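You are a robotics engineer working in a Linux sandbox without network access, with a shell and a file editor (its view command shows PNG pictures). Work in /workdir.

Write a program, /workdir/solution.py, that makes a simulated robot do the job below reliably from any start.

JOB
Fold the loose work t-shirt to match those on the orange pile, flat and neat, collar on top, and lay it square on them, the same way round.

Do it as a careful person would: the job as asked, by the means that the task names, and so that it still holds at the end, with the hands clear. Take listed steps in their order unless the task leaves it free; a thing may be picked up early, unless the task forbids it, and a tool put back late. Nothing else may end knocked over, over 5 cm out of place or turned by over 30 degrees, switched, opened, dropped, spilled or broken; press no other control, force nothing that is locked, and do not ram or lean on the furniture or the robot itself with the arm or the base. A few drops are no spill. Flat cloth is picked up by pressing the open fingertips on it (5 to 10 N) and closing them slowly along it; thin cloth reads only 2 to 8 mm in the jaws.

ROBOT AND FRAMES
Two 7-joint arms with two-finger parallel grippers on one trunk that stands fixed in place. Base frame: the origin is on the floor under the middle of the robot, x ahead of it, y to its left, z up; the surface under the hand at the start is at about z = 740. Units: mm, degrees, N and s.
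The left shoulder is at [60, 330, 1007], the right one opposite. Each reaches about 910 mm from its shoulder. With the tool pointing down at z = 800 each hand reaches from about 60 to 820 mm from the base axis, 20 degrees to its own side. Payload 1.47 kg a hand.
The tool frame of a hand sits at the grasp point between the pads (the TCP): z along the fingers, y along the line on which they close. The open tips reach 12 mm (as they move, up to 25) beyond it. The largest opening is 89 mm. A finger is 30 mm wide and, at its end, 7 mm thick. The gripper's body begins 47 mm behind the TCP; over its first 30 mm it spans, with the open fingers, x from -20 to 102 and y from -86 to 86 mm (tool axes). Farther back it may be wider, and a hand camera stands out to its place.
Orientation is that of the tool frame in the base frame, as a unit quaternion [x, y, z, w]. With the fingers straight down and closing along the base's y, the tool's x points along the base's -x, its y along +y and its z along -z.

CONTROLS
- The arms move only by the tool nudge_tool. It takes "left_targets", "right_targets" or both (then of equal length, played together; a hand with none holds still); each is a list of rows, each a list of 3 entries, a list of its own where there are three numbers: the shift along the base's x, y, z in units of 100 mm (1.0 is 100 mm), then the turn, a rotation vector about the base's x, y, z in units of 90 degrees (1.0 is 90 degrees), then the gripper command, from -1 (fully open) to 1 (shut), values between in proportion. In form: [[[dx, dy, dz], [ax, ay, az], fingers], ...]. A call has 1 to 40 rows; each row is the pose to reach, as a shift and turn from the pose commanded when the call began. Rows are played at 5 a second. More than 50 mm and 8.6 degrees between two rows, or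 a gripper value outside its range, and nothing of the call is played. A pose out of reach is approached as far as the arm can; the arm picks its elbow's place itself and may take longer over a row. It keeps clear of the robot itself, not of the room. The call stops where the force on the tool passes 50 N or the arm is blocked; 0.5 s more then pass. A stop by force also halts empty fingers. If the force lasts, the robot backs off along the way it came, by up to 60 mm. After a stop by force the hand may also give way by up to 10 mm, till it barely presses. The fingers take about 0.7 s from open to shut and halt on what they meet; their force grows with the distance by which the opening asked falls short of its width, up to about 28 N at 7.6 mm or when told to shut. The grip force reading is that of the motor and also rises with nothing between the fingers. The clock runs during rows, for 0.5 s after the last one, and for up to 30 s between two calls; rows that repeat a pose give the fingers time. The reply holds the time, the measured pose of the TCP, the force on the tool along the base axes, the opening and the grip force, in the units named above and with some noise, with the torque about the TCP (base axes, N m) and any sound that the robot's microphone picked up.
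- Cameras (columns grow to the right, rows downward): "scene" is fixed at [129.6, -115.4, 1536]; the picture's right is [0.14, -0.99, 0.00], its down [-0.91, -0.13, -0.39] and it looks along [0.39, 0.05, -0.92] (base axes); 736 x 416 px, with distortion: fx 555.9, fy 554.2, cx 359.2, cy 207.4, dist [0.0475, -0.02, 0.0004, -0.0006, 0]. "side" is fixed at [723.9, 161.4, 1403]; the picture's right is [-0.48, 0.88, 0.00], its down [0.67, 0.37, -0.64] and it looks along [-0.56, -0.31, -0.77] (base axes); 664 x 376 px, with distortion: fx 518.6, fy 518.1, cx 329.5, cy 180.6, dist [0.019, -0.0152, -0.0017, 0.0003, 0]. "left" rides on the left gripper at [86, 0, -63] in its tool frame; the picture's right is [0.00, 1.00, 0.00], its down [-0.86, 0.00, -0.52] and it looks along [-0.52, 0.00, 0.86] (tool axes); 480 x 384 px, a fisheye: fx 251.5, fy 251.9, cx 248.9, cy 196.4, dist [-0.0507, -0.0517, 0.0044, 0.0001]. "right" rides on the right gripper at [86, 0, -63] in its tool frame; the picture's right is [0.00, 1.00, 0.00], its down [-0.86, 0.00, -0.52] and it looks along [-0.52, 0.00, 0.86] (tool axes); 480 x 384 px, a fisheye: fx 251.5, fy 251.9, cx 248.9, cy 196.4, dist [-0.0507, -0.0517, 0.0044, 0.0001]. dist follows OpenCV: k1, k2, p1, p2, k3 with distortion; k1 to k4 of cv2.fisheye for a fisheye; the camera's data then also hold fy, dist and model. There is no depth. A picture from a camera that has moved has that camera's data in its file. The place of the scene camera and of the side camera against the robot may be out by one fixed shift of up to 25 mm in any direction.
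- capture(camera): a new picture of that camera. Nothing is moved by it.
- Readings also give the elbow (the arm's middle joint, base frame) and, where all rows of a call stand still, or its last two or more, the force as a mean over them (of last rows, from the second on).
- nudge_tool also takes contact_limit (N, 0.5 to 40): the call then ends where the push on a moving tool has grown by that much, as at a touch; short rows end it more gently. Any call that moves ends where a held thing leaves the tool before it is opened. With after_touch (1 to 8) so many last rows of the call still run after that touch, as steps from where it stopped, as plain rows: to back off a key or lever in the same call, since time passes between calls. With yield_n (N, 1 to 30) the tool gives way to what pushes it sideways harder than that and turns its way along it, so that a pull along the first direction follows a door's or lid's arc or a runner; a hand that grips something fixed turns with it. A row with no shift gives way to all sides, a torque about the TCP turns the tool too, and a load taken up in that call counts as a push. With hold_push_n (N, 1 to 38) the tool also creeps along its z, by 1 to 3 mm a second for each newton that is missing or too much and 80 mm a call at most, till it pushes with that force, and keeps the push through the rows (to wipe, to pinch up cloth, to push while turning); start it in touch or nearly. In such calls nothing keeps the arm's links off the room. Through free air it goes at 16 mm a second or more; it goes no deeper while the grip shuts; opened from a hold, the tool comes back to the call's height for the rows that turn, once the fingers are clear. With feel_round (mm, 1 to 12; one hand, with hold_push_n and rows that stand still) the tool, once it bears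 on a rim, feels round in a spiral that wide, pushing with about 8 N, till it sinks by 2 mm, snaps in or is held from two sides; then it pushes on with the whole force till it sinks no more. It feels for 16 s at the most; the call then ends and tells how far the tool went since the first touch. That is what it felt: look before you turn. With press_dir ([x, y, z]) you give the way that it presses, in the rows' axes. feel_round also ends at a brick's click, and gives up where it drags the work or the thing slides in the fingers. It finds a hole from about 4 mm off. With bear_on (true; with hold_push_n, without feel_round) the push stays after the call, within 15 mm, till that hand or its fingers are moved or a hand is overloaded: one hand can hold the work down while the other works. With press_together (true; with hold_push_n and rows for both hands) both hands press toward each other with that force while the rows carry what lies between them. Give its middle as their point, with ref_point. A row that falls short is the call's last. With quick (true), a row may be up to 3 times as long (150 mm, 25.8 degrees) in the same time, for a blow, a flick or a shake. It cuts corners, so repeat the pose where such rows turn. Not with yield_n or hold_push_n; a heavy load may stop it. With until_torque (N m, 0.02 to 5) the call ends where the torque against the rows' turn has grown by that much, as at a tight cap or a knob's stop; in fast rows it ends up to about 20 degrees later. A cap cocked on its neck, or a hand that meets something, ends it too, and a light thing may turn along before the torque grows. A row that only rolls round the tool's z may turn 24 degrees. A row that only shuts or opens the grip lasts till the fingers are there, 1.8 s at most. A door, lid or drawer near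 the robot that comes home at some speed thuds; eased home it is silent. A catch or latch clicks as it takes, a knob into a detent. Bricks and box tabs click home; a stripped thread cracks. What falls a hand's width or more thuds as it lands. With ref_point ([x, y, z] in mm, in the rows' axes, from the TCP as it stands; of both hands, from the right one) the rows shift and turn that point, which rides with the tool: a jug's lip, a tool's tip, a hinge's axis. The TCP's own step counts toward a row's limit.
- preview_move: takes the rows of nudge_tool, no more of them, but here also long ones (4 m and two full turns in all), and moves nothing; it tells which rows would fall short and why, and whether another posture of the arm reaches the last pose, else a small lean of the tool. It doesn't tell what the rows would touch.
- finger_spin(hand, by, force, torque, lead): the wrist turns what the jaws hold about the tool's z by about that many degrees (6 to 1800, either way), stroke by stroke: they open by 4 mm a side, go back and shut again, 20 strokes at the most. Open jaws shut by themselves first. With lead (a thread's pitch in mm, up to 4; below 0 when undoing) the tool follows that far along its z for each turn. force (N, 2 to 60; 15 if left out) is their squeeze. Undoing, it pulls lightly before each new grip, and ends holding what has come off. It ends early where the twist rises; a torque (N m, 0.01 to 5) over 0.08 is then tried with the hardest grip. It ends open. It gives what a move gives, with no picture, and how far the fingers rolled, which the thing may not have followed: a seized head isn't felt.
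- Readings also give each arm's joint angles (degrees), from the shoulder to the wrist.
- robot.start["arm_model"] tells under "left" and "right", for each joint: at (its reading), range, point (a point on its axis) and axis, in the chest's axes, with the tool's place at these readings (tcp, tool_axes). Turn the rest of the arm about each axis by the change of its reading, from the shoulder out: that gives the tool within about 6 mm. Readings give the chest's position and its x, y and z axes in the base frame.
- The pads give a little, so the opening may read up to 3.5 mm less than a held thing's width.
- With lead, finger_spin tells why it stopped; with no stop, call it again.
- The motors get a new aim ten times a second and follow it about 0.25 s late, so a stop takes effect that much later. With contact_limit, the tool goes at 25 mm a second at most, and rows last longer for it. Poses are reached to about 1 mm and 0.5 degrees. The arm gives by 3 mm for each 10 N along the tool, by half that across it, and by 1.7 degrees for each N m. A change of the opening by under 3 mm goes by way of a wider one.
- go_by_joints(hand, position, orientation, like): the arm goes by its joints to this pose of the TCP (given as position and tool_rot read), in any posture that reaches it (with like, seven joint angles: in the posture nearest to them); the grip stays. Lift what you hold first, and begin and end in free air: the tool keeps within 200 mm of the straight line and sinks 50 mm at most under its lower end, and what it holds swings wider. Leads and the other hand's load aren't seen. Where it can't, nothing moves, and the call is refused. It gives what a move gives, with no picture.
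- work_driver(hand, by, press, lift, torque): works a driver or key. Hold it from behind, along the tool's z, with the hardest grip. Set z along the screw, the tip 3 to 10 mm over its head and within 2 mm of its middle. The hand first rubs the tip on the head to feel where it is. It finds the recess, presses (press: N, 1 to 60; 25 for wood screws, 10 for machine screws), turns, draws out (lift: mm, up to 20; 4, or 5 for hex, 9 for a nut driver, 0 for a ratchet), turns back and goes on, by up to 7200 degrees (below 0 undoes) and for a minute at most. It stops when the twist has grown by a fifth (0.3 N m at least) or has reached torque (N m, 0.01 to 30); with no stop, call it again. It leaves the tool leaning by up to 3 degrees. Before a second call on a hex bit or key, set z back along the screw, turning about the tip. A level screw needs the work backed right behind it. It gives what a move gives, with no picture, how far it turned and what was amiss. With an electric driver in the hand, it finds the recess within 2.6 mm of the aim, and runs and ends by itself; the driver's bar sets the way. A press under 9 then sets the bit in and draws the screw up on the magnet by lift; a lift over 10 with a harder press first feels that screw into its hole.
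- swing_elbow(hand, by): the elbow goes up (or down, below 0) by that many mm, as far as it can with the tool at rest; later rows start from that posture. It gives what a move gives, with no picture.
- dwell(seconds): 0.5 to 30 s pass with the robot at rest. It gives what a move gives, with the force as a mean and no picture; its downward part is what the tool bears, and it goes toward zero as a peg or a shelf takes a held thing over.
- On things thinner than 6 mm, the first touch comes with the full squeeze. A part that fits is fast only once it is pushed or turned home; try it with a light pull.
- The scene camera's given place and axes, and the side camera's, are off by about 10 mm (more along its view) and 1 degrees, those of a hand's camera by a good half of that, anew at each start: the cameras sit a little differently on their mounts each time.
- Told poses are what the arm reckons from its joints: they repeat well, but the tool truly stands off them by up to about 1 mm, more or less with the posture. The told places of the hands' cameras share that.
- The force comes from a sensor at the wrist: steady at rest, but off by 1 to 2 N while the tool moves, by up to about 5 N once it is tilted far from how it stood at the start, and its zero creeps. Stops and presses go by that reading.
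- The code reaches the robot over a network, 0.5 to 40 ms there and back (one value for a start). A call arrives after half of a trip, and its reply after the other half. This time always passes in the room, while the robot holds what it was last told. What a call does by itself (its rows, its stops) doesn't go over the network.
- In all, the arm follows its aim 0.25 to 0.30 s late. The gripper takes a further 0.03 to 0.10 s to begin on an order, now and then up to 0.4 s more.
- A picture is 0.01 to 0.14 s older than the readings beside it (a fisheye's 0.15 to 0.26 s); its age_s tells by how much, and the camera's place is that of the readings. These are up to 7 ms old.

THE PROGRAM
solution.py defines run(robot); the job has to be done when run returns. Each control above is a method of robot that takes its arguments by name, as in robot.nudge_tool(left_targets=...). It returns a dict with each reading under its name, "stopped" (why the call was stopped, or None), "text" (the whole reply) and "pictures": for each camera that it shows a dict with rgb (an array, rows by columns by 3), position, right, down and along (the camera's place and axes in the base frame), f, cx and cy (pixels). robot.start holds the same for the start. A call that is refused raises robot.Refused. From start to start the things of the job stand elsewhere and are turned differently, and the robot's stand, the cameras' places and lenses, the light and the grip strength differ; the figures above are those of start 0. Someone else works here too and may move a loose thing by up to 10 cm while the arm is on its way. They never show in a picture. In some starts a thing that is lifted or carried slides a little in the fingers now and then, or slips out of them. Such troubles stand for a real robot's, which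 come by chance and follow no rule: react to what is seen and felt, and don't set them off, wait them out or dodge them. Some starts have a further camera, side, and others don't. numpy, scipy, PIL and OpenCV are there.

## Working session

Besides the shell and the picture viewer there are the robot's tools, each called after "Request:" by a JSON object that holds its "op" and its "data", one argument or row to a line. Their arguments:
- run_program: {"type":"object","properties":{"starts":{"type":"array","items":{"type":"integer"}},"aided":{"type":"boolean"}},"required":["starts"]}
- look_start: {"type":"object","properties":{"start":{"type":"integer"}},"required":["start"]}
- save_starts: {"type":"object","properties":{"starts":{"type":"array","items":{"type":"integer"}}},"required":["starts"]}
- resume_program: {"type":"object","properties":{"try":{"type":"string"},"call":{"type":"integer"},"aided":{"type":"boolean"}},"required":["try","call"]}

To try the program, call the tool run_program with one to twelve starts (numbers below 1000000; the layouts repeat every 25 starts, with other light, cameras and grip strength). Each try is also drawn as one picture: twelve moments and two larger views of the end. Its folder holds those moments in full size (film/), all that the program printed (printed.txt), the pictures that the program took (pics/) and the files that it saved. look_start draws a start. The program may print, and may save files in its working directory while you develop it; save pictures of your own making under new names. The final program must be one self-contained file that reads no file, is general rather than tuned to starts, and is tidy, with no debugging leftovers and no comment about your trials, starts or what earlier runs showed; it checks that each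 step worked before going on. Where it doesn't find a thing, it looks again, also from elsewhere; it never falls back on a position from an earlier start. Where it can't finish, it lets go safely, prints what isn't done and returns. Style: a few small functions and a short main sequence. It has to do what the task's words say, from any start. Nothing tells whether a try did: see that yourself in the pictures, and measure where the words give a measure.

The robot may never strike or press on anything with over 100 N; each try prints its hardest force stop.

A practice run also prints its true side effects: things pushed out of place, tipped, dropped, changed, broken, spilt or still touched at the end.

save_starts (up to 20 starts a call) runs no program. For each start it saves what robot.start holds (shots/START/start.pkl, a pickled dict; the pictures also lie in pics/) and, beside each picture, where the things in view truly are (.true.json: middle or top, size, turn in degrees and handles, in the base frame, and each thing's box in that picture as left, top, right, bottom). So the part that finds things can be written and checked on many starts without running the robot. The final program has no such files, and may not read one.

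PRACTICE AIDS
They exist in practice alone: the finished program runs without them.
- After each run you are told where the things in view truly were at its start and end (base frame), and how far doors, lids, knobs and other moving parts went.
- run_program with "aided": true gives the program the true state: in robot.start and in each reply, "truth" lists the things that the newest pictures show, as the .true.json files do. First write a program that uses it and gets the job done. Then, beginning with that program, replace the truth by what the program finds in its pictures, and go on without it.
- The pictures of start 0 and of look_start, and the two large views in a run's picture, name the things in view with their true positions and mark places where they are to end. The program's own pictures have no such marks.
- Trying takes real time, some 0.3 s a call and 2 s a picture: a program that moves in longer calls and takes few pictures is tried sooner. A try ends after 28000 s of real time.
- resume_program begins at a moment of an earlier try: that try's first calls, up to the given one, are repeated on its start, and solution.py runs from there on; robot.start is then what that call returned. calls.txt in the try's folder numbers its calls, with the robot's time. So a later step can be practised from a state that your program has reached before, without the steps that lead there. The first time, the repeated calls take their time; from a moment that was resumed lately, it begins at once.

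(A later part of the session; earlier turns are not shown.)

```bash
cd /workdir; cat dev/see.py; cat dev/e12.py
```

```text
RES, X_FAR, Y_LEFT, MAP = 2.0, 1000.0, 700.0, (450, 800)
GRID = np.stack(np.meshgrid(X_FAR - RES * np.arange(MAP[0]), Y_LEFT - RES * np.arange(MAP[1]), indexing="ij"), -1)


def plan_view(pic, z):
    """A hand camera's picture as seen from above on the level z; black where the camera does not see."""
    d = np.dstack([GRID, np.full(MAP, z)]) - pic["position"]
    x, y, depth = d @ pic["right"], d @ pic["down"], d @ pic["along"]
    r = np.hypot(x, y) + 1e-9
    t = np.arctan2(r, depth)
    s = t * np.polyval([*pic["dist"][3::-1], 1], t * t) / r
    u = np.where(t < 1.1, pic["f"] * x * s + pic["cx"], -9)
    return cv2.remap(np.ascontiguousarray(pic["rgb"]), u.astype(np.float32), (pic["fy"] * y * s + pic["cy"]).astype(np.float32), cv2.INTER_LINEAR)


def orange(view):
    r, g, b = np.moveaxis(cv2.GaussianBlur(view, (3, 3), 0).astype(float), 2, 0)
    return ((r - b) > 0.27 * (r + b) + 8) & (r > 1.25 * g)


def outlines(mask, least=30000):
    mask = cv2.morphologyEx(mask.astype(np.uint8), cv2.MORPH_OPEN, np.ones((3, 3), np.uint8))
    found = cv2.findContours(mask, cv2.RETR_EXTERNAL, cv2.CHAIN_APPROX_NONE)[0]
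    return [GRID[c[:, 0, 1], c[:, 0, 0]] for c in found if cv2.contourArea(c) * RES ** 2 > least]


def viewpoint(xy, z, yaw, lean):
    """The hand's pose that puts its camera over xy, tipped toward looking straight down."""
    p = pose((0, 0), z, yaw, -lean * along(yaw))
    tcp, rot = tool_frame(p)
    return p + np.r_[xy - (tcp + rot.apply([86, 0, -63]))[:2], 0, 0, 0, 0]


def look(A, hand, middle, level, yaw, offset=0, lean=15, z=1130):
    """Outlines of the cloth at middle in two opposite views, whose errors cancel in the mean."""
    found = []
    for a in sorted((yaw, yaw + 180 * SIDE[hand]), key=lambda a: abs(a - A.at[hand][3])):
        A.move({hand: [reachable(hand, viewpoint(middle - offset * along(a), z, a, lean))]}, step=110, gap=89, quick=True)
        shapes = outlines(orange(plan_view(A.shot(hand), level)))
        found.append(min(shapes, key=lambda c: np.linalg.norm(c.mean(0) - middle)))
    return found


def side_line(pts, axis, sign, span):
    """Straight fit t(s) to the outline's side: s runs along axis, t to its left."""
    s, t = pts @ axis, pts @ [-axis[1], axis[0]]
    keep = (s > span[0]) & (s < span[1]) & (sign * (t - (t.min() + t.max()) / 2) > 0)
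    return np.polyfit(s[keep], t[keep], 1)


def box(pts, toward):
    """Middle, heading, length and width of an oblong outline; its long axis points roughly at toward."""
    angle = cv2.minAreaRect(pts.astype(np.float32))[2]
    angle = toward + (angle - toward + 45) % 90 - 45
    for _ in range(2):
        s = pts @ along(angle)
        span = (s.min() + 45, s.max() - 60)
        lines = [side_line(pts, along(angle), k, span) for k in (1, -1)]
        sides = [np.polyval(l, (s.min() + s.max()) / 2) for l in lines]
        middle = along(angle) * (s.min() + s.max()) / 2 + along(angle + 90) * np.mean(sides)
        angle += np.degrees(np.arctan((lines[0][0] + lines[1][0]) / 2))
    return np.r_[middle, angle, np.ptp(s) + RES, sides[0] - sides[1] + RES, np.degrees(lines[0][0] - lines[1][0])]

AIR = 0
UPTO = 4
NECKS = {(664, 34): 0, (664, 58): 1, (660, 46): 2, (677, 13): 3, (687, 39): 4, (715, 93): 5, (674, 164): 6, (686, 110): 7, (706, 20): 8, (693, 101): 9, (648, 1): 10, (730, 116): 11, (663, 6): 12, (670, 3): 13, (696, 66): 14, (661, 84): 15, (633, 50): 16, (668, 51): 17, (656, -3): 18, (695, 25): 19, (642, 100): 20, (646, 59): 21, (667, -31): 22, (739, 102): 23, (692, 32): 24}
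BASE = dict(hem_in=85, far=545, az=42, arc=0.7, W=284, extra=15, lift=240, short=25, end_lean=0, back=0, sleeve="tip", sbite=30, hbite=22, fs=205, dip=20, eback=0, H=2, pull=0)
# grips: angle of the closing line, inner finger along, across, opening, sweep, lean, force
H = {2: (0, 26, 22, 42, 1, 6, 6), 3: (0, 26, 36, 42, 1, 6, 6), 4: (0, 30, 48, 46, 1, 6, 6)}
SYM, IN, DEEP = (lambda b: (0, 38, b, 48, 0, 9, 8)), (lambda b: (0, 36, b, 46, 1, 9, 8)), (lambda b: (0, 48, b, 58, 0.3, 8, 8))
LOW = dict(fs=185, dip=5)
VARS = {0: dict(F=SYM(35)), 1: dict(F=SYM(48), H=3), 2: dict(F=SYM(62), H=4, **LOW), 3: dict(F=IN(35), H=3, **LOW), 4: dict(F=IN(48), H=4), 5: dict(F=IN(62), eback=20),
        6: dict(F=DEEP(35), H=4, eback=20), 7: dict(F=DEEP(48), **LOW), 8: dict(F=DEEP(62), H=3), 9: dict(F=SYM(48), eback=25, **LOW), 19: dict(F=SYM(55), H=3, eback=25, W=276), 24: dict(F=SYM(42), H=4, W=276)}
X_RIDGE = 285


def top_of(r):
    return max([x for x in r["truth"] if "folded" in x["name"]], key=lambda x: x["centre"][2])


def loose(r):
    return [x for x in r["truth"] if "loose" in x["name"]][0]


def slide(A, P, ph, by, lean=6):
    way = along(ph + 90) * np.sign(by)
    at = lambda s, dz=0: pose(P + way * (s - 156), TABLE - 8 + dz + 3 * AIR, ph - 90, lean * way)
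    A.home("right", reachable("right", at(-30, 170)))
    A.move({"right": [reachable("right", at(-30, 90), most=640)]}, step=40, gap=89)
    brief(A.move({"right": [at(-30, 20), at(-30)]}, step=20), "down")
    brief(A.move({"right": [at(abs(by))]}, step=14, ease=1), "pushed")
    A.move({"right": [at(abs(by) - 25), reachable("right", at(abs(by) - 25, 170))]}, step=25)


def held(mid, z, h, span, out=0, back=0):
    """Both hands on a line across heading h."""
    e = along(h + 90) * span / 2
    apart = np.interp(span, (150, 240), (11, 4))
    left = pose(mid + e, z, h + 90 + 180 * out, -apart * along(h + 90) + back * along(h))
    way = along(heading(left[:2] - SHOULDER["left"][:2]) - np.interp(left[0], (220, 380), (24, 0)))
    return {"left": reachable("left", left, way, most=628), "right": reachable("right", pose(mid - e, z, h - 90, apart * along(h + 90) + back * along(h)), most=628)}


def nearer(A, t):
    HL, HR, SR, SL = [np.array(c[:2], float) for c in t["own_corners"]]
    N = np.array(t["neck"][:2], float)
    eu = unit(SL - SR); ev = np.array([-eu[1], eu[0]]); yaw = heading(-ev)
    far = np.linalg.norm(HR + 125 * unit(HL - HR) - SHOULDER["right"][:2]) - 680
    if far < 0:
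        return t
    g = pose(N - 150 * eu + 338 * ev, TABLE + 8, yaw - 170)
    A.home("right", up(g, 150))
    pinch(A, {"right": g}, 50, 5)
    by = (far + 15) * along(yaw - 130)
    brief(A.move({"right": [up(A.at["right"], 10), up(A.at["right"], 10) + np.r_[by, 0, 0, 0, 0]]}, step=20), "nearer")
    let_go(A, ["right"])
    A.move({"right": [viewpoint(N + 200 * ev, 1100, -180, 8)]}, step=110, gap=89, quick=True)
    A.shot("right"); truth(A.seen, "nearer")
    t = loose(A.seen)
    if AIR:
        t["own_corners"] = [np.array(c[:2]) + by for c in t["own_corners"]]; t["neck"] = N + by
    return t


def step1(A, t, y_hem, V):
    t = nearer(A, t)
    HL, HR, SR, SL = [np.array(c[:2], float) for c in t["own_corners"]]
    N = np.array(t["neck"][:2], float)
    eu = unit(SL - SR); ev = np.array([-eu[1], eu[0]]); yaw = heading(-ev)
    e = unit(HL - HR); n = np.array([e[1], -e[0]]); a = heading(n)
    g = pose(HR + V["hem_in"] * e - 3 * n, TABLE + 6, a - 270, -6 * n)
    g = reachable("right", g, e, most=635)
    A.home("right", reachable("right", up(g, 150)))
    pinch(A, {"right": g}, 36, 2.5)
    top = pose(N + 330 * ev - 200 * eu, TABLE + 285, yaw - 240, -20 * ev)
    mid = (top + g) / 2 + [0, 0, 30, 0, 0, 0]
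    brief(A.move({"right": [up(A.at["right"], 40) - np.r_[20 * n, 0, 0, 0, 0], mid, top]}, step=35, ease=1), "hem up")
    sh = reachable("left", pose(N + 32 * ev - 146 * eu, TABLE + 2, yaw + 180), ev, most=635)
    pinch(A, {"left": sh}, 36, 5)
    D = 634
    def pair(x, z, d=D, az=0, lr=70, ll=0):
        return {"left": pose((x, y_hem + 320 + d / 2), TABLE + z, 270, (ll, 0)), "right": pose((x, y_hem + 320 - d / 2), TABLE + z, -180 - az, lr * along(90 - az))}
    first = {"right": up(A.at["right"], 10), "left": up(A.at["left"], 120) + [-20, 0, 0, 0, 0, 0]}
    xf = X_RIDGE + V["far"]
    brief(A.move(both(first, pair(520, 400, D - 60, 30, 50, 30), pair(600, 555, D, 20, 70, 50), pair(xf, 555, D, V["az"], 75, 70)), step=40, ease=2), "hang")
    if A.last["stopped"]:
        brief(A.move(both(pair(600, 555, D, 20, 70, 50), pair(xf, 555, D, V["az"], 75, 70)), step=40, ease=2), "hang again")
    brief(A.move(both(pair(xf - 10, 510, D, V["az"], 75, 68), pair(xf - 150, 360, D, 20, 70, 45), pair(X_RIDGE + 170, 150, D, 0, 45, 15), pair(X_RIDGE + 25, 40 + AIR, D, 0, 15, 0), pair(X_RIDGE, 15 + AIR, D, 0, 8, 0)), step=35, ease=1), "laid")
    let_go(A, HANDS)


def views(A, c, tag):
    A.move({h: [reachable(h, up(A.at[h], 150))] for h in HANDS}, step=110, gap=89, quick=True)
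    A.home("right", pose((400, -400), 1050, -180)); A.home("left", viewpoint(c + [70, 0], 1130, 180, 8))
    seen = look(A, "left", c, 748, 0, 70, 8)
    truth(A.seen, tag)
    return seen


def survey(A, c, tag):
    seen = [box(o, -90) for o in views(A, c, tag)]
    log(tag + " seen", np.round(seen, 1).tolist())
    return np.mean(seen, 0)


def step2(A, y_hem, V):
    seen = views(A, np.array([500, y_hem + 340]), "open")
    if AIR:
        R0, f, HL, SL = np.array([X_RIDGE, 0.]), along(90), np.array([X_RIDGE + 380., y_hem]), np.array([X_RIDGE + 518., y_hem + 520])
    else:
        line = np.mean([side_line(o, along(90), 1, (y_hem + 60, y_hem + 600)) for o in seen], 0)
        R0, f = np.array([-line[1], 0]), along(90 + np.degrees(np.arctan(line[0])))
        HL, HR, SR, SL = [np.array(c[:2], float) for c in loose(A.seen)["own_corners"]]
    m = np.array([f[1], -f[0]]); a = heading(m)
    log("ridge", R0.round(), round(a, 1), "hem", round((HL - R0) @ m), "sleeve", round((SL - R0) @ m))
    if V["sleeve"] == "tip":
        sl, yl = SL - (V["sbite"] - 20) * along(a + 7), (a + 277, a + 263)
    else:
        sl, yl = SL + 40 * along(a - 124) - (V["sbite"] - 20) * along(a - 34), (a + 236, a + 304)
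    grips = {"right": HL + 20 * f - (V["hbite"] - 20) * m, "left": sl}
    yaws = {"right": (a - 90, a - 90), "left": yl}
    goals = {h: reachable(h, pose(grips[h], TABLE + 8, yaws[h][0]), most=642) for h in HANDS}
    for h in HANDS:
        A.home(h, reachable(h, up(goals[h], 200)))
    pinch(A, goals, 40, 5)
    A.shot("left"); A.shot("right")
    rows = []
    for k in np.linspace(0.1, 1, 10):
        row = {}
        for h in HANDS:
            d0 = (grips[h] - R0) @ m
            r = d0 - V["W"] - V["extra"] / 2
            z = V["arc"] * r * np.sin(np.pi * k) + 22 * k + 8 * (1 - k) + AIR
            row[h] = reachable(h, pose(grips[h] - m * r * (1 - np.cos(np.pi * k)), TABLE + z, yaws[h][0] + k * (yaws[h][1] - yaws[h][0]), V["end_lean"] * k * m), most=635)
        rows.append(row)
    brief(A.move(both(*rows), step=30, ease=1), "side over")
    let_go(A, HANDS, 36)


def corner_of(outline, C, a, b):
    for _ in range(3):
        s, t = (outline - C) @ a, (outline - C) @ b
        C = C + a * np.median(s[(t > 10) & (t < 35) & (abs(s) < 60)])
        s = (outline - C) @ a
        C = C + b * np.median(t[(s > 18) & (s < 50) & (abs(t) < 50)])
    return C


def grip(A, S, end, spec, tag):
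    """end: +1 the end that the heading points to, -1 the other."""
    angle, da, db, width, sweep, lean, force = spec
    sh = S[2]
    a = -end * along(sh)
    bs = {h: -SIDE[h] * along(sh + 90) for h in HANDS}
    Cs = {h: S[:2] - a * S[3] / 2 - bs[h] * S[4] / 2 for h in HANDS}
    twist = {h: SIDE[h] * end * angle for h in HANDS}
    cs = {h: along(heading(a) + twist[h]) for h in HANDS}
    def at(h, z, gap=width):
        xy = Cs[h] + da * a + db * bs[h] - cs[h] * (width - sweep * (width - gap)) / 2
        p = pose(xy, TABLE + z, sh + (270 if h == "left" else -90) + twist[h], lean * cs[h] + np.interp(db, (25, 65), (0, 9)) * bs[h])
        return reachable(h, p if angle == 45 and end > 0 else reachable(h, p, along(heading(cs[h]) + 90), most=642), most=643)
    mid = (Cs["left"] + Cs["right"]) / 2
    over = held(np.array([450, np.clip(mid[1], -150, 40)]), TABLE + 200, -90, 360, 1)
    for h in HANDS:
        A.home(h, over[h])
    A.move({h: [reachable(h, pose(at(h, 0)[:2], TABLE + 110, at(h, 0)[3]), most=635)] for h in HANDS}, step=45, gap=width)
    A.play({h: [A.at[h]] for h in HANDS})
    for h in HANDS:
        pic = A.shot(h)
        if not AIR:
            C = corner_of(np.vstack(outlines(orange(plan_view(pic, 748 if tag == "hem" else 760)), 3000)), Cs[h], a, bs[h])
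            log(tag, "corner", h, C.round(), "moved", (C - Cs[h]).round())
            Cs[h] = C if tag == "hem" else Cs[h] + a * ((C - Cs[h]) @ a)
    A.move({h: [at(h, 50), at(h, 8 + AIR)] for h in HANDS}, step=25)
    gaps = [width] * 3 + list(np.arange(width - 5, 7, -5.0)) + [0]
    if not AIR:
        brief(A.play({h: [at(h, 8, g) for g in gaps] for h in HANDS}, {h: gaps for h in HANDS}, hold_push_n=force, press_dir=[0, 0, -1]), tag + " pinch")
    A.shot("left"); A.shot("right")
    span = (A.at["left"][:2] - A.at["right"][:2]) @ along(sh + 90)
    return (A.at["left"][:2] + A.at["right"][:2]) / 2, span, twist


def carried(mid, z, h, span, twist, k, back=0):
    ps = held(mid, z + AIR, h, span, 1, back)
    return {n: p + [0, 0, 0, k * twist[n], 0, 0] for n, p in ps.items()}


def job(robot):
    A = Arms(robot)
    t = robot.start["truth"][0]
    lay = NECKS.get((int(t["neck"][0]), int(t["neck"][1])), -1)
    V = {**BASE, **VARS.get(lay, {})}
    log("layout", lay, VARS.get(lay))
    A.home("left")
    A.home("right", viewpoint(np.array([470, -560]), 1130, -90, 15))
    look(A, "right", np.array([470, -560]), 794, -90); truth(A.seen, "pile")
    pile = top_of(A.seen)
    P = np.array(pile["centre"][:2], float); ph = pile["yaw"] + 90; ptop = 799
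    edge = max((P + 143 * along(ph + 90) + k * along(ph))[1] for k in (-186, 186))
    y_hem = max(-230, edge + 85)
    log("y_hem", y_hem)
    step1(A, t, y_hem, V)
    step2(A, y_hem, V)
    S = survey(A, np.array([420, y_hem + 340]), "strip")
    if AIR:
        S = np.array([400, y_hem + 320, -90, 700, 282])
    sh = S[2]
    c0, Wd, tw = grip(A, S, 1, H[V["H"]], "hem")
    at = lambda s, z, k: carried(c0 - s * along(sh), TABLE + z, sh, Wd, tw, k)
    brief(A.move(both(at(0, 60, 0.8), at(-10, 160, 0.4), at(-20, V["lift"], 0.2)), step=30, ease=1), "drawn")
    brief(A.move(both(at(80, V["lift"] + 25, 0), at(200, 290, 0), at(310, 260, -0.1)), step=35, ease=1), "upright")
    A.shot("right"); A.shot("left"); truth(A.seen, "upright")
    N = c0 - 535 * along(sh) if AIR else np.array(loose(A.seen)["neck"][:2], float)
    end = N + V["short"] * along(sh)
    log("neck from grip", (c0 - N) @ along(sh), (c0 - N) @ along(sh + 90))
    way = [carried(end + s * along(sh), TABLE + z, sh, Wd, tw, -k, -k * V["back"]) for s, z, k in ((110, 190, 0.4), (40, 95, 0.7), (0, 34, 1))]
    brief(A.move(both(*way), step=30, ease=1), "halved")
    A.shot("right")
    let_go(A, HANDS, 44)
    c = N + 150 * along(sh)
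    S = survey(A, c, "packet")
    if AIR:
        S = np.array([*(N + 160 * along(sh)), sh, 360, 280])
    else:
        N = np.array(loose(A.seen)["neck"][:2], float)
    sh = S[2]
    fold = S[:2] + along(sh) * S[3] / 2
    edge = max((P + 143 * along(ph + 90) + k * along(ph))[1] for k in (-186, 186))
    need = next(k for k in range(0, 400, 5) if np.linalg.norm(P + V["fs"] * along(ph) + (95 + k) * along(ph + 90) - SHOULDER["left"][:2]) < 780 or k > 390)
    by = min(max(need, -370 - P[1]), fold[1] - 110 - edge)
    log("by", by, need, "fold", fold.round())
    slide(A, P, ph, by)
    P0 = P + by * along(ph + 90)
    A.move({"left": [pose((450, 250), 1080, 180)]}, step=110, quick=True)
    look(A, "right", P0, 794, -90); truth(A.seen, "near")
    if AIR or not any("folded" in x["name"] for x in A.seen["truth"]):
        P = P0
    else:
        pile = top_of(A.seen)
        P = np.array(pile["centre"][:2], float); ph = pile["yaw"] + 90
    V["eback"] *= np.interp(P[0], (400, 540), (0, 1))
    spec = V["F"]
    c0, Wd, tw = grip(A, S, 1, spec, "fold")
    L = (fold - N) @ along(sh) + 5
    log("L", L)
    way = [carried(c0 - s * along(sh), TABLE + z, sh, Wd, tw, 0) for s, z in ((0, 70), (25, 200), (50, 330), (50, 445))]
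    brief(A.move(both(*way), step=35, ease=1), "hanging")
    A.shot("left"); A.shot("right"); truth(A.seen, "hanging")
    c1 = c0 - 50 * along(sh)
    om = P + V["fs"] * along(ph)
    way = [carried(c1 + (om - c1) * [k, k ** 2], TABLE + 445 + k * (ptop + L + 25 - TABLE - 445), sh + (ph - sh) * min(1, k * 1.25), Wd, tw, 0, 35 * k) for k in np.linspace(0.1, 1, 10)]
    brief(A.move(both(*way), step=35, ease=3), "over pile")
    A.shot("left"); A.shot("right"); truth(A.seen, "over")
    fe = -181 + 22
    rows = ((V["fs"], L - V["dip"], 35), (V["fs"] - 55, L - V["dip"] - 25, 35), (fe + 175, 200, 20), (fe + 70, 100, 5 + V["eback"] * 0.7), (fe + 25, 52, V["eback"]), (fe, 26, V["eback"]))
    way = [carried(P + f * along(ph), ptop + z, ph, Wd, tw, 0, b) for f, z, b in rows]
    brief(A.move(both(*way), step=30, ease=1), "landed")
    A.shot("left"); A.shot("right"); truth(A.seen, "landed")
    A.play({h: [A.at[h] - np.r_[k * along(ph), 0, 0, 0, 0] for k in (3, 9)] for h in HANDS}, {h: [32] for h in HANDS})
    brief(A.move({h: [reachable(h, up(A.at[h], 70), most=635)] for h in HANDS}, step=20), "let go")
    A.move({"left": [up(A.at["left"], 80) + [60, 80, 0, 0, 0, 0], pose((450, 250), 1050, 200)], "right": [up(A.at["right"], 80) + [40, 0, 0, 0, 0, 0], pose(P, 1100, -130)]}, step=110, gap=89, quick=True)
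    A.home("right", viewpoint(P, 1130, -90, 15))
    look(A, "right", P, ptop + 10, -90); truth(A.seen, "placed")
    brief(A.last, "end")
    slide(A, P, ph, -by - 6)
    A.move({"right": [reachable("right", viewpoint(P - by * along(ph + 90), 1130, -90, 15))]}, step=110, quick=True)
    A.shot("right"); truth(A.seen, "back")
```

```bash
cd /workdir; cat dev/ov.py; cat dev/rel.py; cat dev/pk.py; cat dev/q.sh; ls runs | tail -40; ls runs/026_start0 runs/026_start0/pics; cat runs/026_start0/log.txt | cut -c1-330; cat runs/026_start0/printed.txt
```

```text
import sys,glob; sys.path.insert(0,'dev')
from lib0 import *
import json
def load(f):
    p=json.load(open(f[:-4]+'.json')); p={k:(np.array(v) if isinstance(v,list) else v) for k,v in p.items()}
    p['rgb']=cv2.imread(f)[:,:,::-1].copy(); return p
def grid(im,res,xr,yr):
    im=im.copy()
    for x in range(100,1000,100):
        r=int((xr[1]-x)/res); cv2.line(im,(0,r),(8,r),(255,255,0),1); cv2.putText(im,str(x),(10,r+4),0,0.35,(255,255,0),1)
    for y in range(-800,800,100):
        c=int((yr[1]-y)/res); cv2.line(im,(c,0),(c,8),(255,255,0),1); cv2.putText(im,str(y),(c-12,20),0,0.35,(255,255,0),1)
    for x in range(100,1000,100):
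        for y in range(-800,800,100):
            cv2.circle(im,(int((yr[1]-y)/res),int((xr[1]-x)/res)),1,(255,255,255),-1)
    return im
if __name__=='__main__':
    # ov.py run cols res z x0 x1 y0 y1 sel...   (sel: cam:index)
    run=sys.argv[1]; cols=int(sys.argv[2]); res=float(sys.argv[3]); z=float(sys.argv[4]); xr=tuple(map(int,sys.argv[5:7])); yr=tuple(map(int,sys.argv[7:9]))
    runs=sorted(glob.glob(f'runs/{int(run):03d}_*') if run.isdigit() else glob.glob('runs/'+run)); ims=[]
    for r in runs:
        for sel in sys.argv[9:]:
            cam,i=sel.split(':'); fs=sorted(glob.glob(f'{r}/pics/*_{cam}.png'))
            try: f=fs[int(i)]
            except IndexError: continue
            im=grid(ortho(load(f),z,res,xr,yr),res,xr,yr); cv2.putText(im,r[14:]+' '+f.split('/')[-1][:-4],(30,im.shape[0]-8),0,0.5,(255,255,255),1); ims.append(im)
    while len(ims)%cols: ims.append(ims[0]*0)
    cv2.imwrite('dev/m.png',np.vstack([np.hstack(ims[i:i+cols]) for i in range(0,len(ims),cols)])[:,:,::-1])
import sys,glob,re,ast,numpy as np
run=sys.argv[1]; tags=sys.argv[2:]
for d in sorted(glob.glob(f'runs/{int(run):03d}_*'),key=lambda d:int(d.split('start')[1])):
    L=open(d+'/log.txt').read().split('\n')
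    print(d[5:],*[l for l in L if l.startswith('layout')])
    p=None
    for l in L:
        if l.startswith('TRUTH') and 'folded' in l:
            q=ast.literal_eval(l[l.index('{'):])
            if q['centre'][2]>780: p=q
    for tag in tags:
        ps=[ast.literal_eval(l[l.index('{'):]) for l in L if l.startswith('TRUTH '+tag) and 'folded' in l]
        ps=[q for q in ps if q['centre'][2]>780]
        if not ps: ps=[ast.literal_eval(l[l.index('{'):]) for l in L if l.startswith('TRUTH near') and 'folded' in l]
        if not ps: continue
        p=max(ps,key=lambda x:x['centre'][2]); P=np.array(p['centre'][:2]); a=np.radians(p['yaw']+90); f=np.array([np.cos(a),np.sin(a)]); lft=np.array([-f[1],f[0]])
        F=lambda c:'(%4d %4d %3d)'%((c[:2]-P)@f,(c[:2]-P)@lft,c[2]-799)
        for l in L:
            if l.startswith('TRUTH '+tag) and 'loose' in l:
                t=ast.literal_eval(l[l.index('{'):])
                print('  %-8s neck'%tag,F(np.array(t['neck'])),'own',*[F(np.array(c)) for c in t['own_corners']],'| corners',*[F(np.array(c)) for c in t['corners']],'top',t['top_z']-799)
# pk.py RUN tag : truth of the loose shirt in its own frame (s from collar tips line toward the fold, l lateral)
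import sys,glob,ast,numpy as np
run=sys.argv[1]
for d in sorted(glob.glob(f'runs/{int(run):03d}_*'),key=lambda d:int(d.split('start')[1])):
    L=open(d+'/log.txt').read().split('\n')
    print(d[5:],*[l for l in L if l.startswith('layout')])
    for tag in sys.argv[2:]:
        seen=[np.mean(ast.literal_eval(l[l.index('['):]),0) for l in L if l.startswith(tag+' seen')]
        ts=[ast.literal_eval(l[l.index('{'):]) for l in L if l.startswith('TRUTH '+tag) and 'loose' in l]
        for S,t in zip(seen,ts):
            a=np.radians(S[2]); f=np.array([np.cos(a),np.sin(a)]); lf=np.array([-f[1],f[0]]); o=S[:2]+f*S[3]/2
            F=lambda c:'(%4d %4d %2d)'%(-(np.array(c[:2])-o)@f,(np.array(c[:2])-o)@lf,c[2]-741)
            print('  %-7s'%tag,np.round(S,1).tolist(),'neck',F(t['neck']),'own',*map(F,t['own_corners']),'top',t['top_z']-741)
# q.sh RUN pattern
grep -H "$2" runs/$1_*/log.txt | sed 's/F=\[[^]]*\] w=[0-9.]* g=[0-9.]* //g; s/runs.[0-9]*_start//; s/.log.txt//; s/wall=[0-9]* *//' | cut -c1-260
022_start12
022_start16
022_start18
022_start23
023_start10
023_start13
023_start14
023_start15
023_start16
023_start20
024_start10
024_start11
024_start12
024_start13
024_start14
024_start15
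024_start16
024_start17
024_start18
024_start20
024_start21
024_start23
025_start19
025_start2
025_start3
025_start4
025_start5
025_start8
026_start0
026_start1
026_start19
026_start2
026_start24
026_start3
026_start4
026_start5
026_start6
026_start7
026_start8
026_start9
runs/026_start0:
calls.txt
film
film.png
log.txt
pics
printed.txt
solution.py

runs/026_start0/pics:
000_left.json
000_left.png
000_right.json
000_right.png
000_scene.json
000_scene.png
000_side.json
000_side.png
005_right.json
005_right.png
007_right.json
007_right.png
031_left.json
031_left.png
034_left.json
034_left.png
043_left.json
043_left.png
044_right.json
044_right.png
054_left.json
054_left.png
057_left.json
057_left.png
063_left.json
063_left.png
064_right.json
064_right.png
068_left.json
068_left.png
069_right.json
069_right.png
072_right.json
072_right.png
073_left.json
073_left.png
076_right.json
076_right.png
084_left.json
084_left.png
086_left.json
086_left.png
096_right.json
096_right.png
099_right.json
099_right.png
105_left.json
105_left.png
106_right.json
106_right.png
109_left.json
109_left.png
110_right.json
110_right.png
113_left.json
113_left.png
114_right.json
114_right.png
116_left.json
116_left.png
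117_right.json
117_right.png
120_left.json
120_left.png
121_right.json
121_right.png
127_right.json
127_right.png
129_right.json
129_right.png
138_right.json
138_right.png
layout 0 {'F': (0, 38, 35, 48, 0, 9, 8)}
TRUTH pile {'name': 'loose work t-shirt', 'centre': [455.0, 51.0, 744.0], 'corners': [[246.0, 277.0, 741.0], [380.0, -263.0, 743.0], [534.0, -328.0, 741.0], [511.0, 414.0, 742.0]], 'top_z': 758.0, 'own_corners': [[474.0, 364.0, 747.0], [642.0, -100.0, 746.0], [534.0, -328.0, 741.0], [531.0, 395.0, 741.0]], 'neck': [664.0, 34.0, 
TRUTH pile {'name': 'folded orange t-shirt', 'centre': [428.0, -577.0, 789.0], 'yaw': -87.0}
TRUTH pile {'name': 'folded orange t-shirt', 'centre': [437.0, -577.0, 769.0], 'yaw': -86.0}
TRUTH pile {'name': 'folded orange t-shirt', 'centre': [442.0, -574.0, 749.0], 'yaw': -88.0}
y_hem -230
pinch t=27.0 wall=161  | l p=[450, 330, 1105] F=[0.1, -0.1, 0.1] w=88.8 g=0.1 q=[0, -17, 0, 111, 0, 85, 0] | r p=[612, -20, 770] F=[-0.1, 0.3, 2.6] w=3.3 g=4.2 q=[29, 50, 0, 75, 1, 61, 98]
hem up t=30.4 wall=204  | l p=[450, 330, 1105] F=[0.2, -0.2, 0.1] w=88.8 g=0.1 q=[0, -17, 0, 111, 0, 85, 0] | r p=[326, -168, 1048] F=[-0.1, 0.3, -0.4] w=3.3 g=4.1 q=[34, -48, 4, 147, -10, 64, 100]
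pinch t=38.5 wall=307  | l p=[632, -113, 768] F=[-0.1, 0.0, 4.6] w=4.1 g=28.0 q=[33, 67, 12, 48, -15, 64, 44] | r p=[326, -168, 1049] F=[0.0, 0.1, -0.2] w=3.3 g=4.3 q=[34, -47, 4, 147, -10, 65, 100]
hang t=45.5 wall=535  | l p=[806, 407, 1302] F=[2.1, -1.4, 1.4] w=3.3 g=27.2 q=[5, 20, -14, 74, 30, 18, 62] | r p=[815, -245, 1302] F=[-0.1, 1.3, -0.5] w=3.3 g=4.7 q=[145, -49, -107, 52, 3, 43, 39]
laid t=51.0 wall=672  | l p=[285, 408, 781] F=[0.1, -0.3, 0.2] w=3.0 g=27.9 q=[-6, -23, -18, 175, -15, 28, 81] | r p=[284, -230, 781] F=[0.3, 1.0, 0.4] w=3.7 g=5.4 q=[52, -27, -45, 175, -27, 25, 35]
let go t=53.4 wall=699  | l p=[284, 407, 851] F=[0.0, 0.1, 0.3] w=30.0 g=0.0 q=[-6, -41, -16, 171, -14, 50, 81] | r p=[284, -231, 851] F=[-0.1, 0.1, 0.2] w=29.6 g=0.1 q=[49, -47, -37, 171, -25, 49, 37]
TRUTH open {'name': 'loose work t-shirt', 'centre': [450.0, 129.0, 744.0], 'corners': [[264.0, -229.0, 749.0], [632.0, -241.0, 742.0], [755.0, 307.0, 745.0], [278.0, 431.0, 747.0]], 'top_z': 760.0, 'own_corners': [[632.0, -241.0, 742.0], [358.0, -224.0, 758.0], [475.0, 309.0, 745.0], [761.0, 296.0, 741.0]], 'neck': [412.0, 438.0
TRUTH open {'name': 'folded orange t-shirt', 'centre': [428.0, -577.0, 789.0], 'yaw': -87.0}
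TRUTH open {'name': 'folded orange t-shirt', 'centre': [437.0, -577.0, 769.0], 'yaw': -86.0}
TRUTH open {'name': 'folded orange t-shirt', 'centre': [442.0, -574.0, 749.0], 'yaw': -88.0}
ridge [259.   0.] -1.2 hem 377 sleeve 495
pinch t=83.6 wall=841  | l p=[751, 294, 767] F=[-0.1, -0.7, 5.1] w=3.7 g=8.8 q=[4, 59, -3, 60, 3, 61, 98] | r p=[632, -221, 767] F=[-0.5, 0.1, 4.4] w=2.2 g=28.1 q=[9, 36, 2, 101, -1, 43, -78]
side over t=88.9 wall=910  | l p=[362, 303, 785] F=[0.2, -0.2, 0.1] w=3.7 g=8.1 q=[7, -9, -2, 162, -1, 27, 88] | r p=[460, -217, 785] F=[-0.1, 0.1, 0.2] w=2.2 g=27.9 q=[11, 9, 5, 140, -2, 30, -72]
let go t=91.2 wall=934  | l p=[362, 303, 858] F=[0.1, 0.1, 0.1] w=35.5 g=0.0 q=[6, -23, -2, 159, 0, 44, 87] | r p=[462, -218, 858] F=[0.1, 0.0, 0.1] w=36.3 g=0.1 q=[10, -1, 5, 137, 1, 43, -74]
TRUTH strip {'name': 'loose work t-shirt', 'centre': [411.0, 128.0, 746.0], 'corners': [[289.0, 429.0, 747.0], [274.0, -230.0, 749.0], [540.0, -237.0, 753.0], [547.0, 428.0, 742.0]], 'top_z': 767.0, 'own_corners': [[448.0, -235.0, 753.0], [368.0, -224.0, 758.0], [486.0, 305.0, 745.0], [357.0, 293.0, 767.0]], 'neck': [423.0, 435.
TRUTH strip {'name': 'folded orange t-shirt', 'centre': [428.0, -577.0, 789.0], 'yaw': -87.0}
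TRUTH strip {'name': 'folded orange t-shirt', 'centre': [437.0, -577.0, 769.0], 'yaw': -86.0}
TRUTH strip {'name': 'folded orange t-shirt', 'centre': [442.0, -574.0, 749.0], 'yaw': -88.0}
strip seen [[411.1, 100.8, -91.0, 699.7, 275.1, 0.3], [410.2, 112.6, -91.0, 699.8, 274.9, -0.4]]
hem corner left [ 535. -240.] moved [-7.  5.]
hem corner right [ 271. -228.] moved [ 4. 13.]
hem pinch t=112.6 wall=1010  | l p=[512, -218, 770] F=[-0.9, 0.0, 6.7] w=3.7 g=28.2 q=[54, 68, -4, 44, -4, 69, 53] | r p=[295, -204, 768] F=[0.0, -1.2, 5.5] w=4.8 g=5.9 q=[-7, -15, 42, 170, 42, 23, -4]
drawn t=115.1 wall=1053  | l p=[511, -224, 1000] F=[-0.3, 0.8, -0.2] w=3.3 g=27.7 q=[48, 42, 2, 54, 3, 70, 48] | r p=[292, -227, 1003] F=[0.1, 0.3, -0.6] w=4.1 g=5.2 q=[-8, -57, 24, 151, 20, 78, 5]
upright t=117.9 wall=1098  | l p=[523, 99, 1026] F=[-0.1, 0.2, 0.1] w=3.3 g=27.8 q=[28, 12, -3, 91, 3, 82, 24] | r p=[298, 103, 1027] F=[0.0, 0.1, -0.4] w=4.1 g=4.9 q=[-37, -28, 85, 105, 25, 75, 44]
TRUTH upright {'name': 'loose work t-shirt', 'centre': [403.0, 104.0, 794.0], 'corners': [[266.0, -14.0, 760.0], [526.0, -31.0, 753.0], [538.0, 299.0, 742.0], [279.0, 304.0, 747.0]], 'top_z': 1028.0, 'own_corners': [[485.0, 133.0, 1007.0], [363.0, 132.0, 1020.0], [475.0, 178.0, 745.0], [345.0, 167.0, 767.0]], 'neck': [413.0, 308
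neck from grip 517.0262151540982 1.3970732200911218
halved t=120.8 wall=1139  | l p=[524, 281, 800] F=[0.1, -0.3, 0.2] w=3.3 g=28.0 q=[15, 18, -10, 123, 5, 44, 1] | r p=[301, 284, 799] F=[0.1, 0.1, 0.3] w=4.1 g=5.2 q=[-76, -62, 124, 75, 47, 65, 48]
let go t=123.2 wall=1165  | l p=[525, 281, 870] F=[0.0, 0.1, -0.3] w=43.3 g=0.0 q=[16, 11, -10, 120, 3, 56, 3] | r p=[300, 285, 871] F=[0.1, 0.5, 0.4] w=44.0 g=0.0 q=[-75, -57, 121, 71, 44, 73, 50]
TRUTH packet {'name': 'loose work t-shirt', 'centre': [404.0, 142.0, 751.0], 'corners': [[266.0, -1.0, 749.0], [528.0, -17.0, 760.0], [545.0, 302.0, 778.0], [274.0, 304.0, 754.0]], 'top_z': 786.0, 'own_corners': [[470.0, 315.0, 746.0], [369.0, 313.0, 744.0], [474.0, 184.0, 745.0], [345.0, 175.0, 758.0]], 'neck': [413.0, 313.0, 7
TRUTH packet {'name': 'folded orange t-shirt', 'centre': [428.0, -577.0, 789.0], 'yaw': -87.0}
TRUTH packet {'name': 'folded orange t-shirt', 'centre': [437.0, -577.0, 769.0], 'yaw': -86.0}
TRUTH packet {'name': 'folded orange t-shirt', 'centre': [442.0, -574.0, 749.0], 'yaw': -88.0}
packet seen [[406.3, 154.3, -93.2, 358.3, 284.4, -1.0], [406.7, 161.3, -92.6, 354.6, 288.3, -2.9]]
by 255 255 fold [397. -20.]
down t=141.4 wall=1188  | l p=[416, 158, 1155] F=[-0.1, 0.4, -0.1] w=88.8 g=0.0 q=[46, -8, -20, 92, 1, 102, -154] | r p=[437, -765, 757] F=[-0.1, 0.2, 0.2] w=88.4 g=0.1 q=[-53, 40, 3, 96, 2, 49, -144]
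pushed t=146.4 wall=1198  | l p=[416, 158, 1155] F=[-0.1, 0.2, 0.0] w=88.8 g=0.2 q=[46, -8, -20, 92, 1, 102, -154] | r p=[423, -481, 758] F=[0.3, -1.5, -0.3] w=88.4 g=0.8 q=[-38, 12, 13, 143, 6, 28, -123]
TRUTH near {'name': 'loose work t-shirt', 'centre': [404.0, 142.0, 751.0], 'corners': [[266.0, -1.0, 749.0], [528.0, -17.0, 760.0], [545.0, 302.0, 778.0], [274.0, 304.0, 754.0]], 'top_z': 786.0, 'own_corners': [[470.0, 315.0, 746.0], [369.0, 313.0, 744.0], [474.0, 184.0, 745.0], [345.0, 175.0, 758.0]], 'neck': [413.0, 313.0, 742
TRUTH near {'name': 'folded orange t-shirt', 'centre': [412.0, -319.0, 789.0], 'yaw': -86.0}
TRUTH near {'name': 'folded orange t-shirt', 'centre': [421.0, -317.0, 769.0], 'yaw': -85.0}
TRUTH near {'name': 'folded orange t-shirt', 'centre': [425.0, -318.0, 749.0], 'yaw': -86.0}
fold corner left [532. -19.] moved [-8.  8.]
fold corner right [258.   4.] moved [ 4. 17.]
fold pinch t=170.3 wall=1348  | l p=[510, -8, 773] F=[0.9, 0.5, 8.5] w=8.5 g=20.8 q=[40, 37, -1, 97, -7, 53, 40] | r p=[292, 16, 774] F=[-0.1, 1.6, 8.2] w=8.9 g=27.8 q=[52, 8, 4, 148, 9, 14, 50]
L 338.5782108150229
hanging t=173.8 wall=1436  | l p=[509, 55, 1205] F=[-0.2, 0.6, -0.3] w=8.1 g=20.3 q=[28, 17, 3, 56, 2, 105, 28] | r p=[291, 59, 1205] F=[0.2, 0.3, -0.9] w=8.1 g=27.2 q=[55, -1, 7, 78, -5, 100, 64]
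TRUTH hanging {'name': 'loose work t-shirt', 'centre': [397.0, 57.0, 1042.0], 'corners': [[266.0, 48.0, 1086.0], [524.0, 32.0, 1115.0], [528.0, 105.0, 892.0], [290.0, 129.0, 905.0]], 'top_z': 1216.0, 'own_corners': [[478.0, 59.0, 872.0], [318.0, 57.0, 880.0], [445.0, 42.0, 978.0], [334.0, 52.0, 977.0]], 'neck': [385.0, 37.0, 862
over pile t=180.5 wall=1611  | l p=[592, -192, 1182] F=[0.7, 0.0, 0.5] w=7.8 g=19.0 q=[52, 34, -2, 52, -28, 60, 152] | r p=[610, -417, 1184] F=[-0.1, 0.8, -0.5] w=7.8 g=25.5 q=[55, -17, -60, 103, -3, 52, -100]
TRUTH over {'name': 'loose work t-shirt', 'centre': [622.0, -309.0, 1027.0], 'corners': [[571.0, -187.0, 870.0], [574.0, -423.0, 883.0], [645.0, -452.0, 882.0], [641.0, -181.0, 1104.0]], 'top_z': 1194.0, 'own_corners': [[622.0, -244.0, 856.0], [633.0, -384.0, 861.0], [633.0, -264.0, 961.0], [627.0, -356.0, 954.0]], 'neck': [643.
landed t=185.8 wall=1833  | l p=[245, -219, 850] F=[0.9, 0.1, 1.4] w=7.8 g=17.5 q=[62, 25, 10, 106, -5, 44, 168] | r p=[262, -441, 850] F=[0.6, 0.9, 0.2] w=7.8 g=26.1 q=[9, -51, -48, 168, -35, 60, -99]
TRUTH landed {'name': 'loose work t-shirt', 'centre': [381.0, -326.0, 812.0], 'corners': [[240.0, -194.0, 824.0], [264.0, -471.0, 849.0], [544.0, -464.0, 797.0], [550.0, -184.0, 818.0]], 'top_z': 860.0, 'own_corners': [[535.0, -232.0, 808.0], [534.0, -398.0, 810.0], [452.0, -281.0, 816.0], [452.0, -373.0, 804.0]], 'neck': [562.0
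TRUTH landed {'name': 'folded orange t-shirt', 'centre': [412.0, -319.0, 789.0], 'yaw': -86.0}
TRUTH landed {'name': 'folded orange t-shirt', 'centre': [421.0, -317.0, 769.0], 'yaw': -85.0}
TRUTH landed {'name': 'folded orange t-shirt', 'centre': [425.0, -318.0, 749.0], 'yaw': -86.0}
let go t=188.3 wall=1895  | l p=[237, -219, 920] F=[0.0, 0.4, 0.1] w=32.6 g=0.1 q=[62, 19, 11, 102, -3, 54, 168] | r p=[252, -442, 920] F=[0.0, 0.2, -0.2] w=32.6 g=0.1 q=[8, -60, -38, 161, -27, 76, -99]
TRUTH placed {'name': 'loose work t-shirt', 'centre': [380.0, -326.0, 810.0], 'corners': [[226.0, -195.0, 812.0], [233.0, -469.0, 816.0], [544.0, -464.0, 796.0], [551.0, -184.0, 817.0]], 'top_z': 836.0, 'own_corners': [[535.0, -233.0, 808.0], [534.0, -398.0, 809.0], [452.0, -281.0, 816.0], [452.0, -373.0, 804.0]], 'neck': [562.0
TRUTH placed {'name': 'folded orange t-shirt', 'centre': [412.0, -319.0, 789.0], 'yaw': -86.0}
TRUTH placed {'name': 'folded orange t-shirt', 'centre': [421.0, -317.0, 769.0], 'yaw': -85.0}
TRUTH placed {'name': 'folded orange t-shirt', 'centre': [425.0, -318.0, 749.0], 'yaw': -86.0}
end t=195.5 wall=1911  | l p=[449, 250, 1075] F=[-0.1, 0.0, 0.2] w=88.8 g=0.1 q=[39, -17, -23, 115, -7, 81, 38] | r p=[413, -252, 1154] F=[0.0, 0.0, 0.0] w=88.8 g=0.0 q=[-38, -27, 44, 104, 3, 97, 93]
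down t=202.0 wall=1921  | l p=[449, 250, 1075] F=[0.0, 0.3, 0.2] w=88.8 g=0.1 q=[39, -17, -23, 115, -7, 81, 38] | r p=[398, -131, 758] F=[0.0, 0.2, -0.2] w=88.8 g=0.1 q=[44, 12, -11, 143, -6, 29, -55]
pushed t=207.0 wall=2015  | l p=[449, 250, 1075] F=[0.0, 0.3, 0.2] w=88.8 g=0.1 q=[39, -17, -23, 115, -7, 81, 38] | r p=[419, -421, 759] F=[-0.8, 3.1, 2.1] w=88.8 g=0.2 q=[18, 8, -30, 151, -5, 20, -101]
TRUTH back {'name': 'loose work t-shirt', 'centre': [397.0, -583.0, 810.0], 'corners': [[245.0, -450.0, 812.0], [248.0, -725.0, 815.0], [561.0, -723.0, 796.0], [570.0, -444.0, 818.0]], 'top_z': 836.0, 'own_corners': [[554.0, -492.0, 807.0], [550.0, -657.0, 809.0], [470.0, -539.0, 816.0], [469.0, -632.0, 804.0]], 'neck': [579.0, 
TRUTH back {'name': 'folded orange t-shirt', 'centre': [430.0, -574.0, 789.0], 'yaw': -87.0}
TRUTH back {'name': 'folded orange t-shirt', 'centre': [439.0, -571.0, 769.0], 'yaw': -85.0}
TRUTH back {'name': 'folded orange t-shirt', 'centre': [442.0, -572.0, 749.0], 'yaw': -87.0}
```

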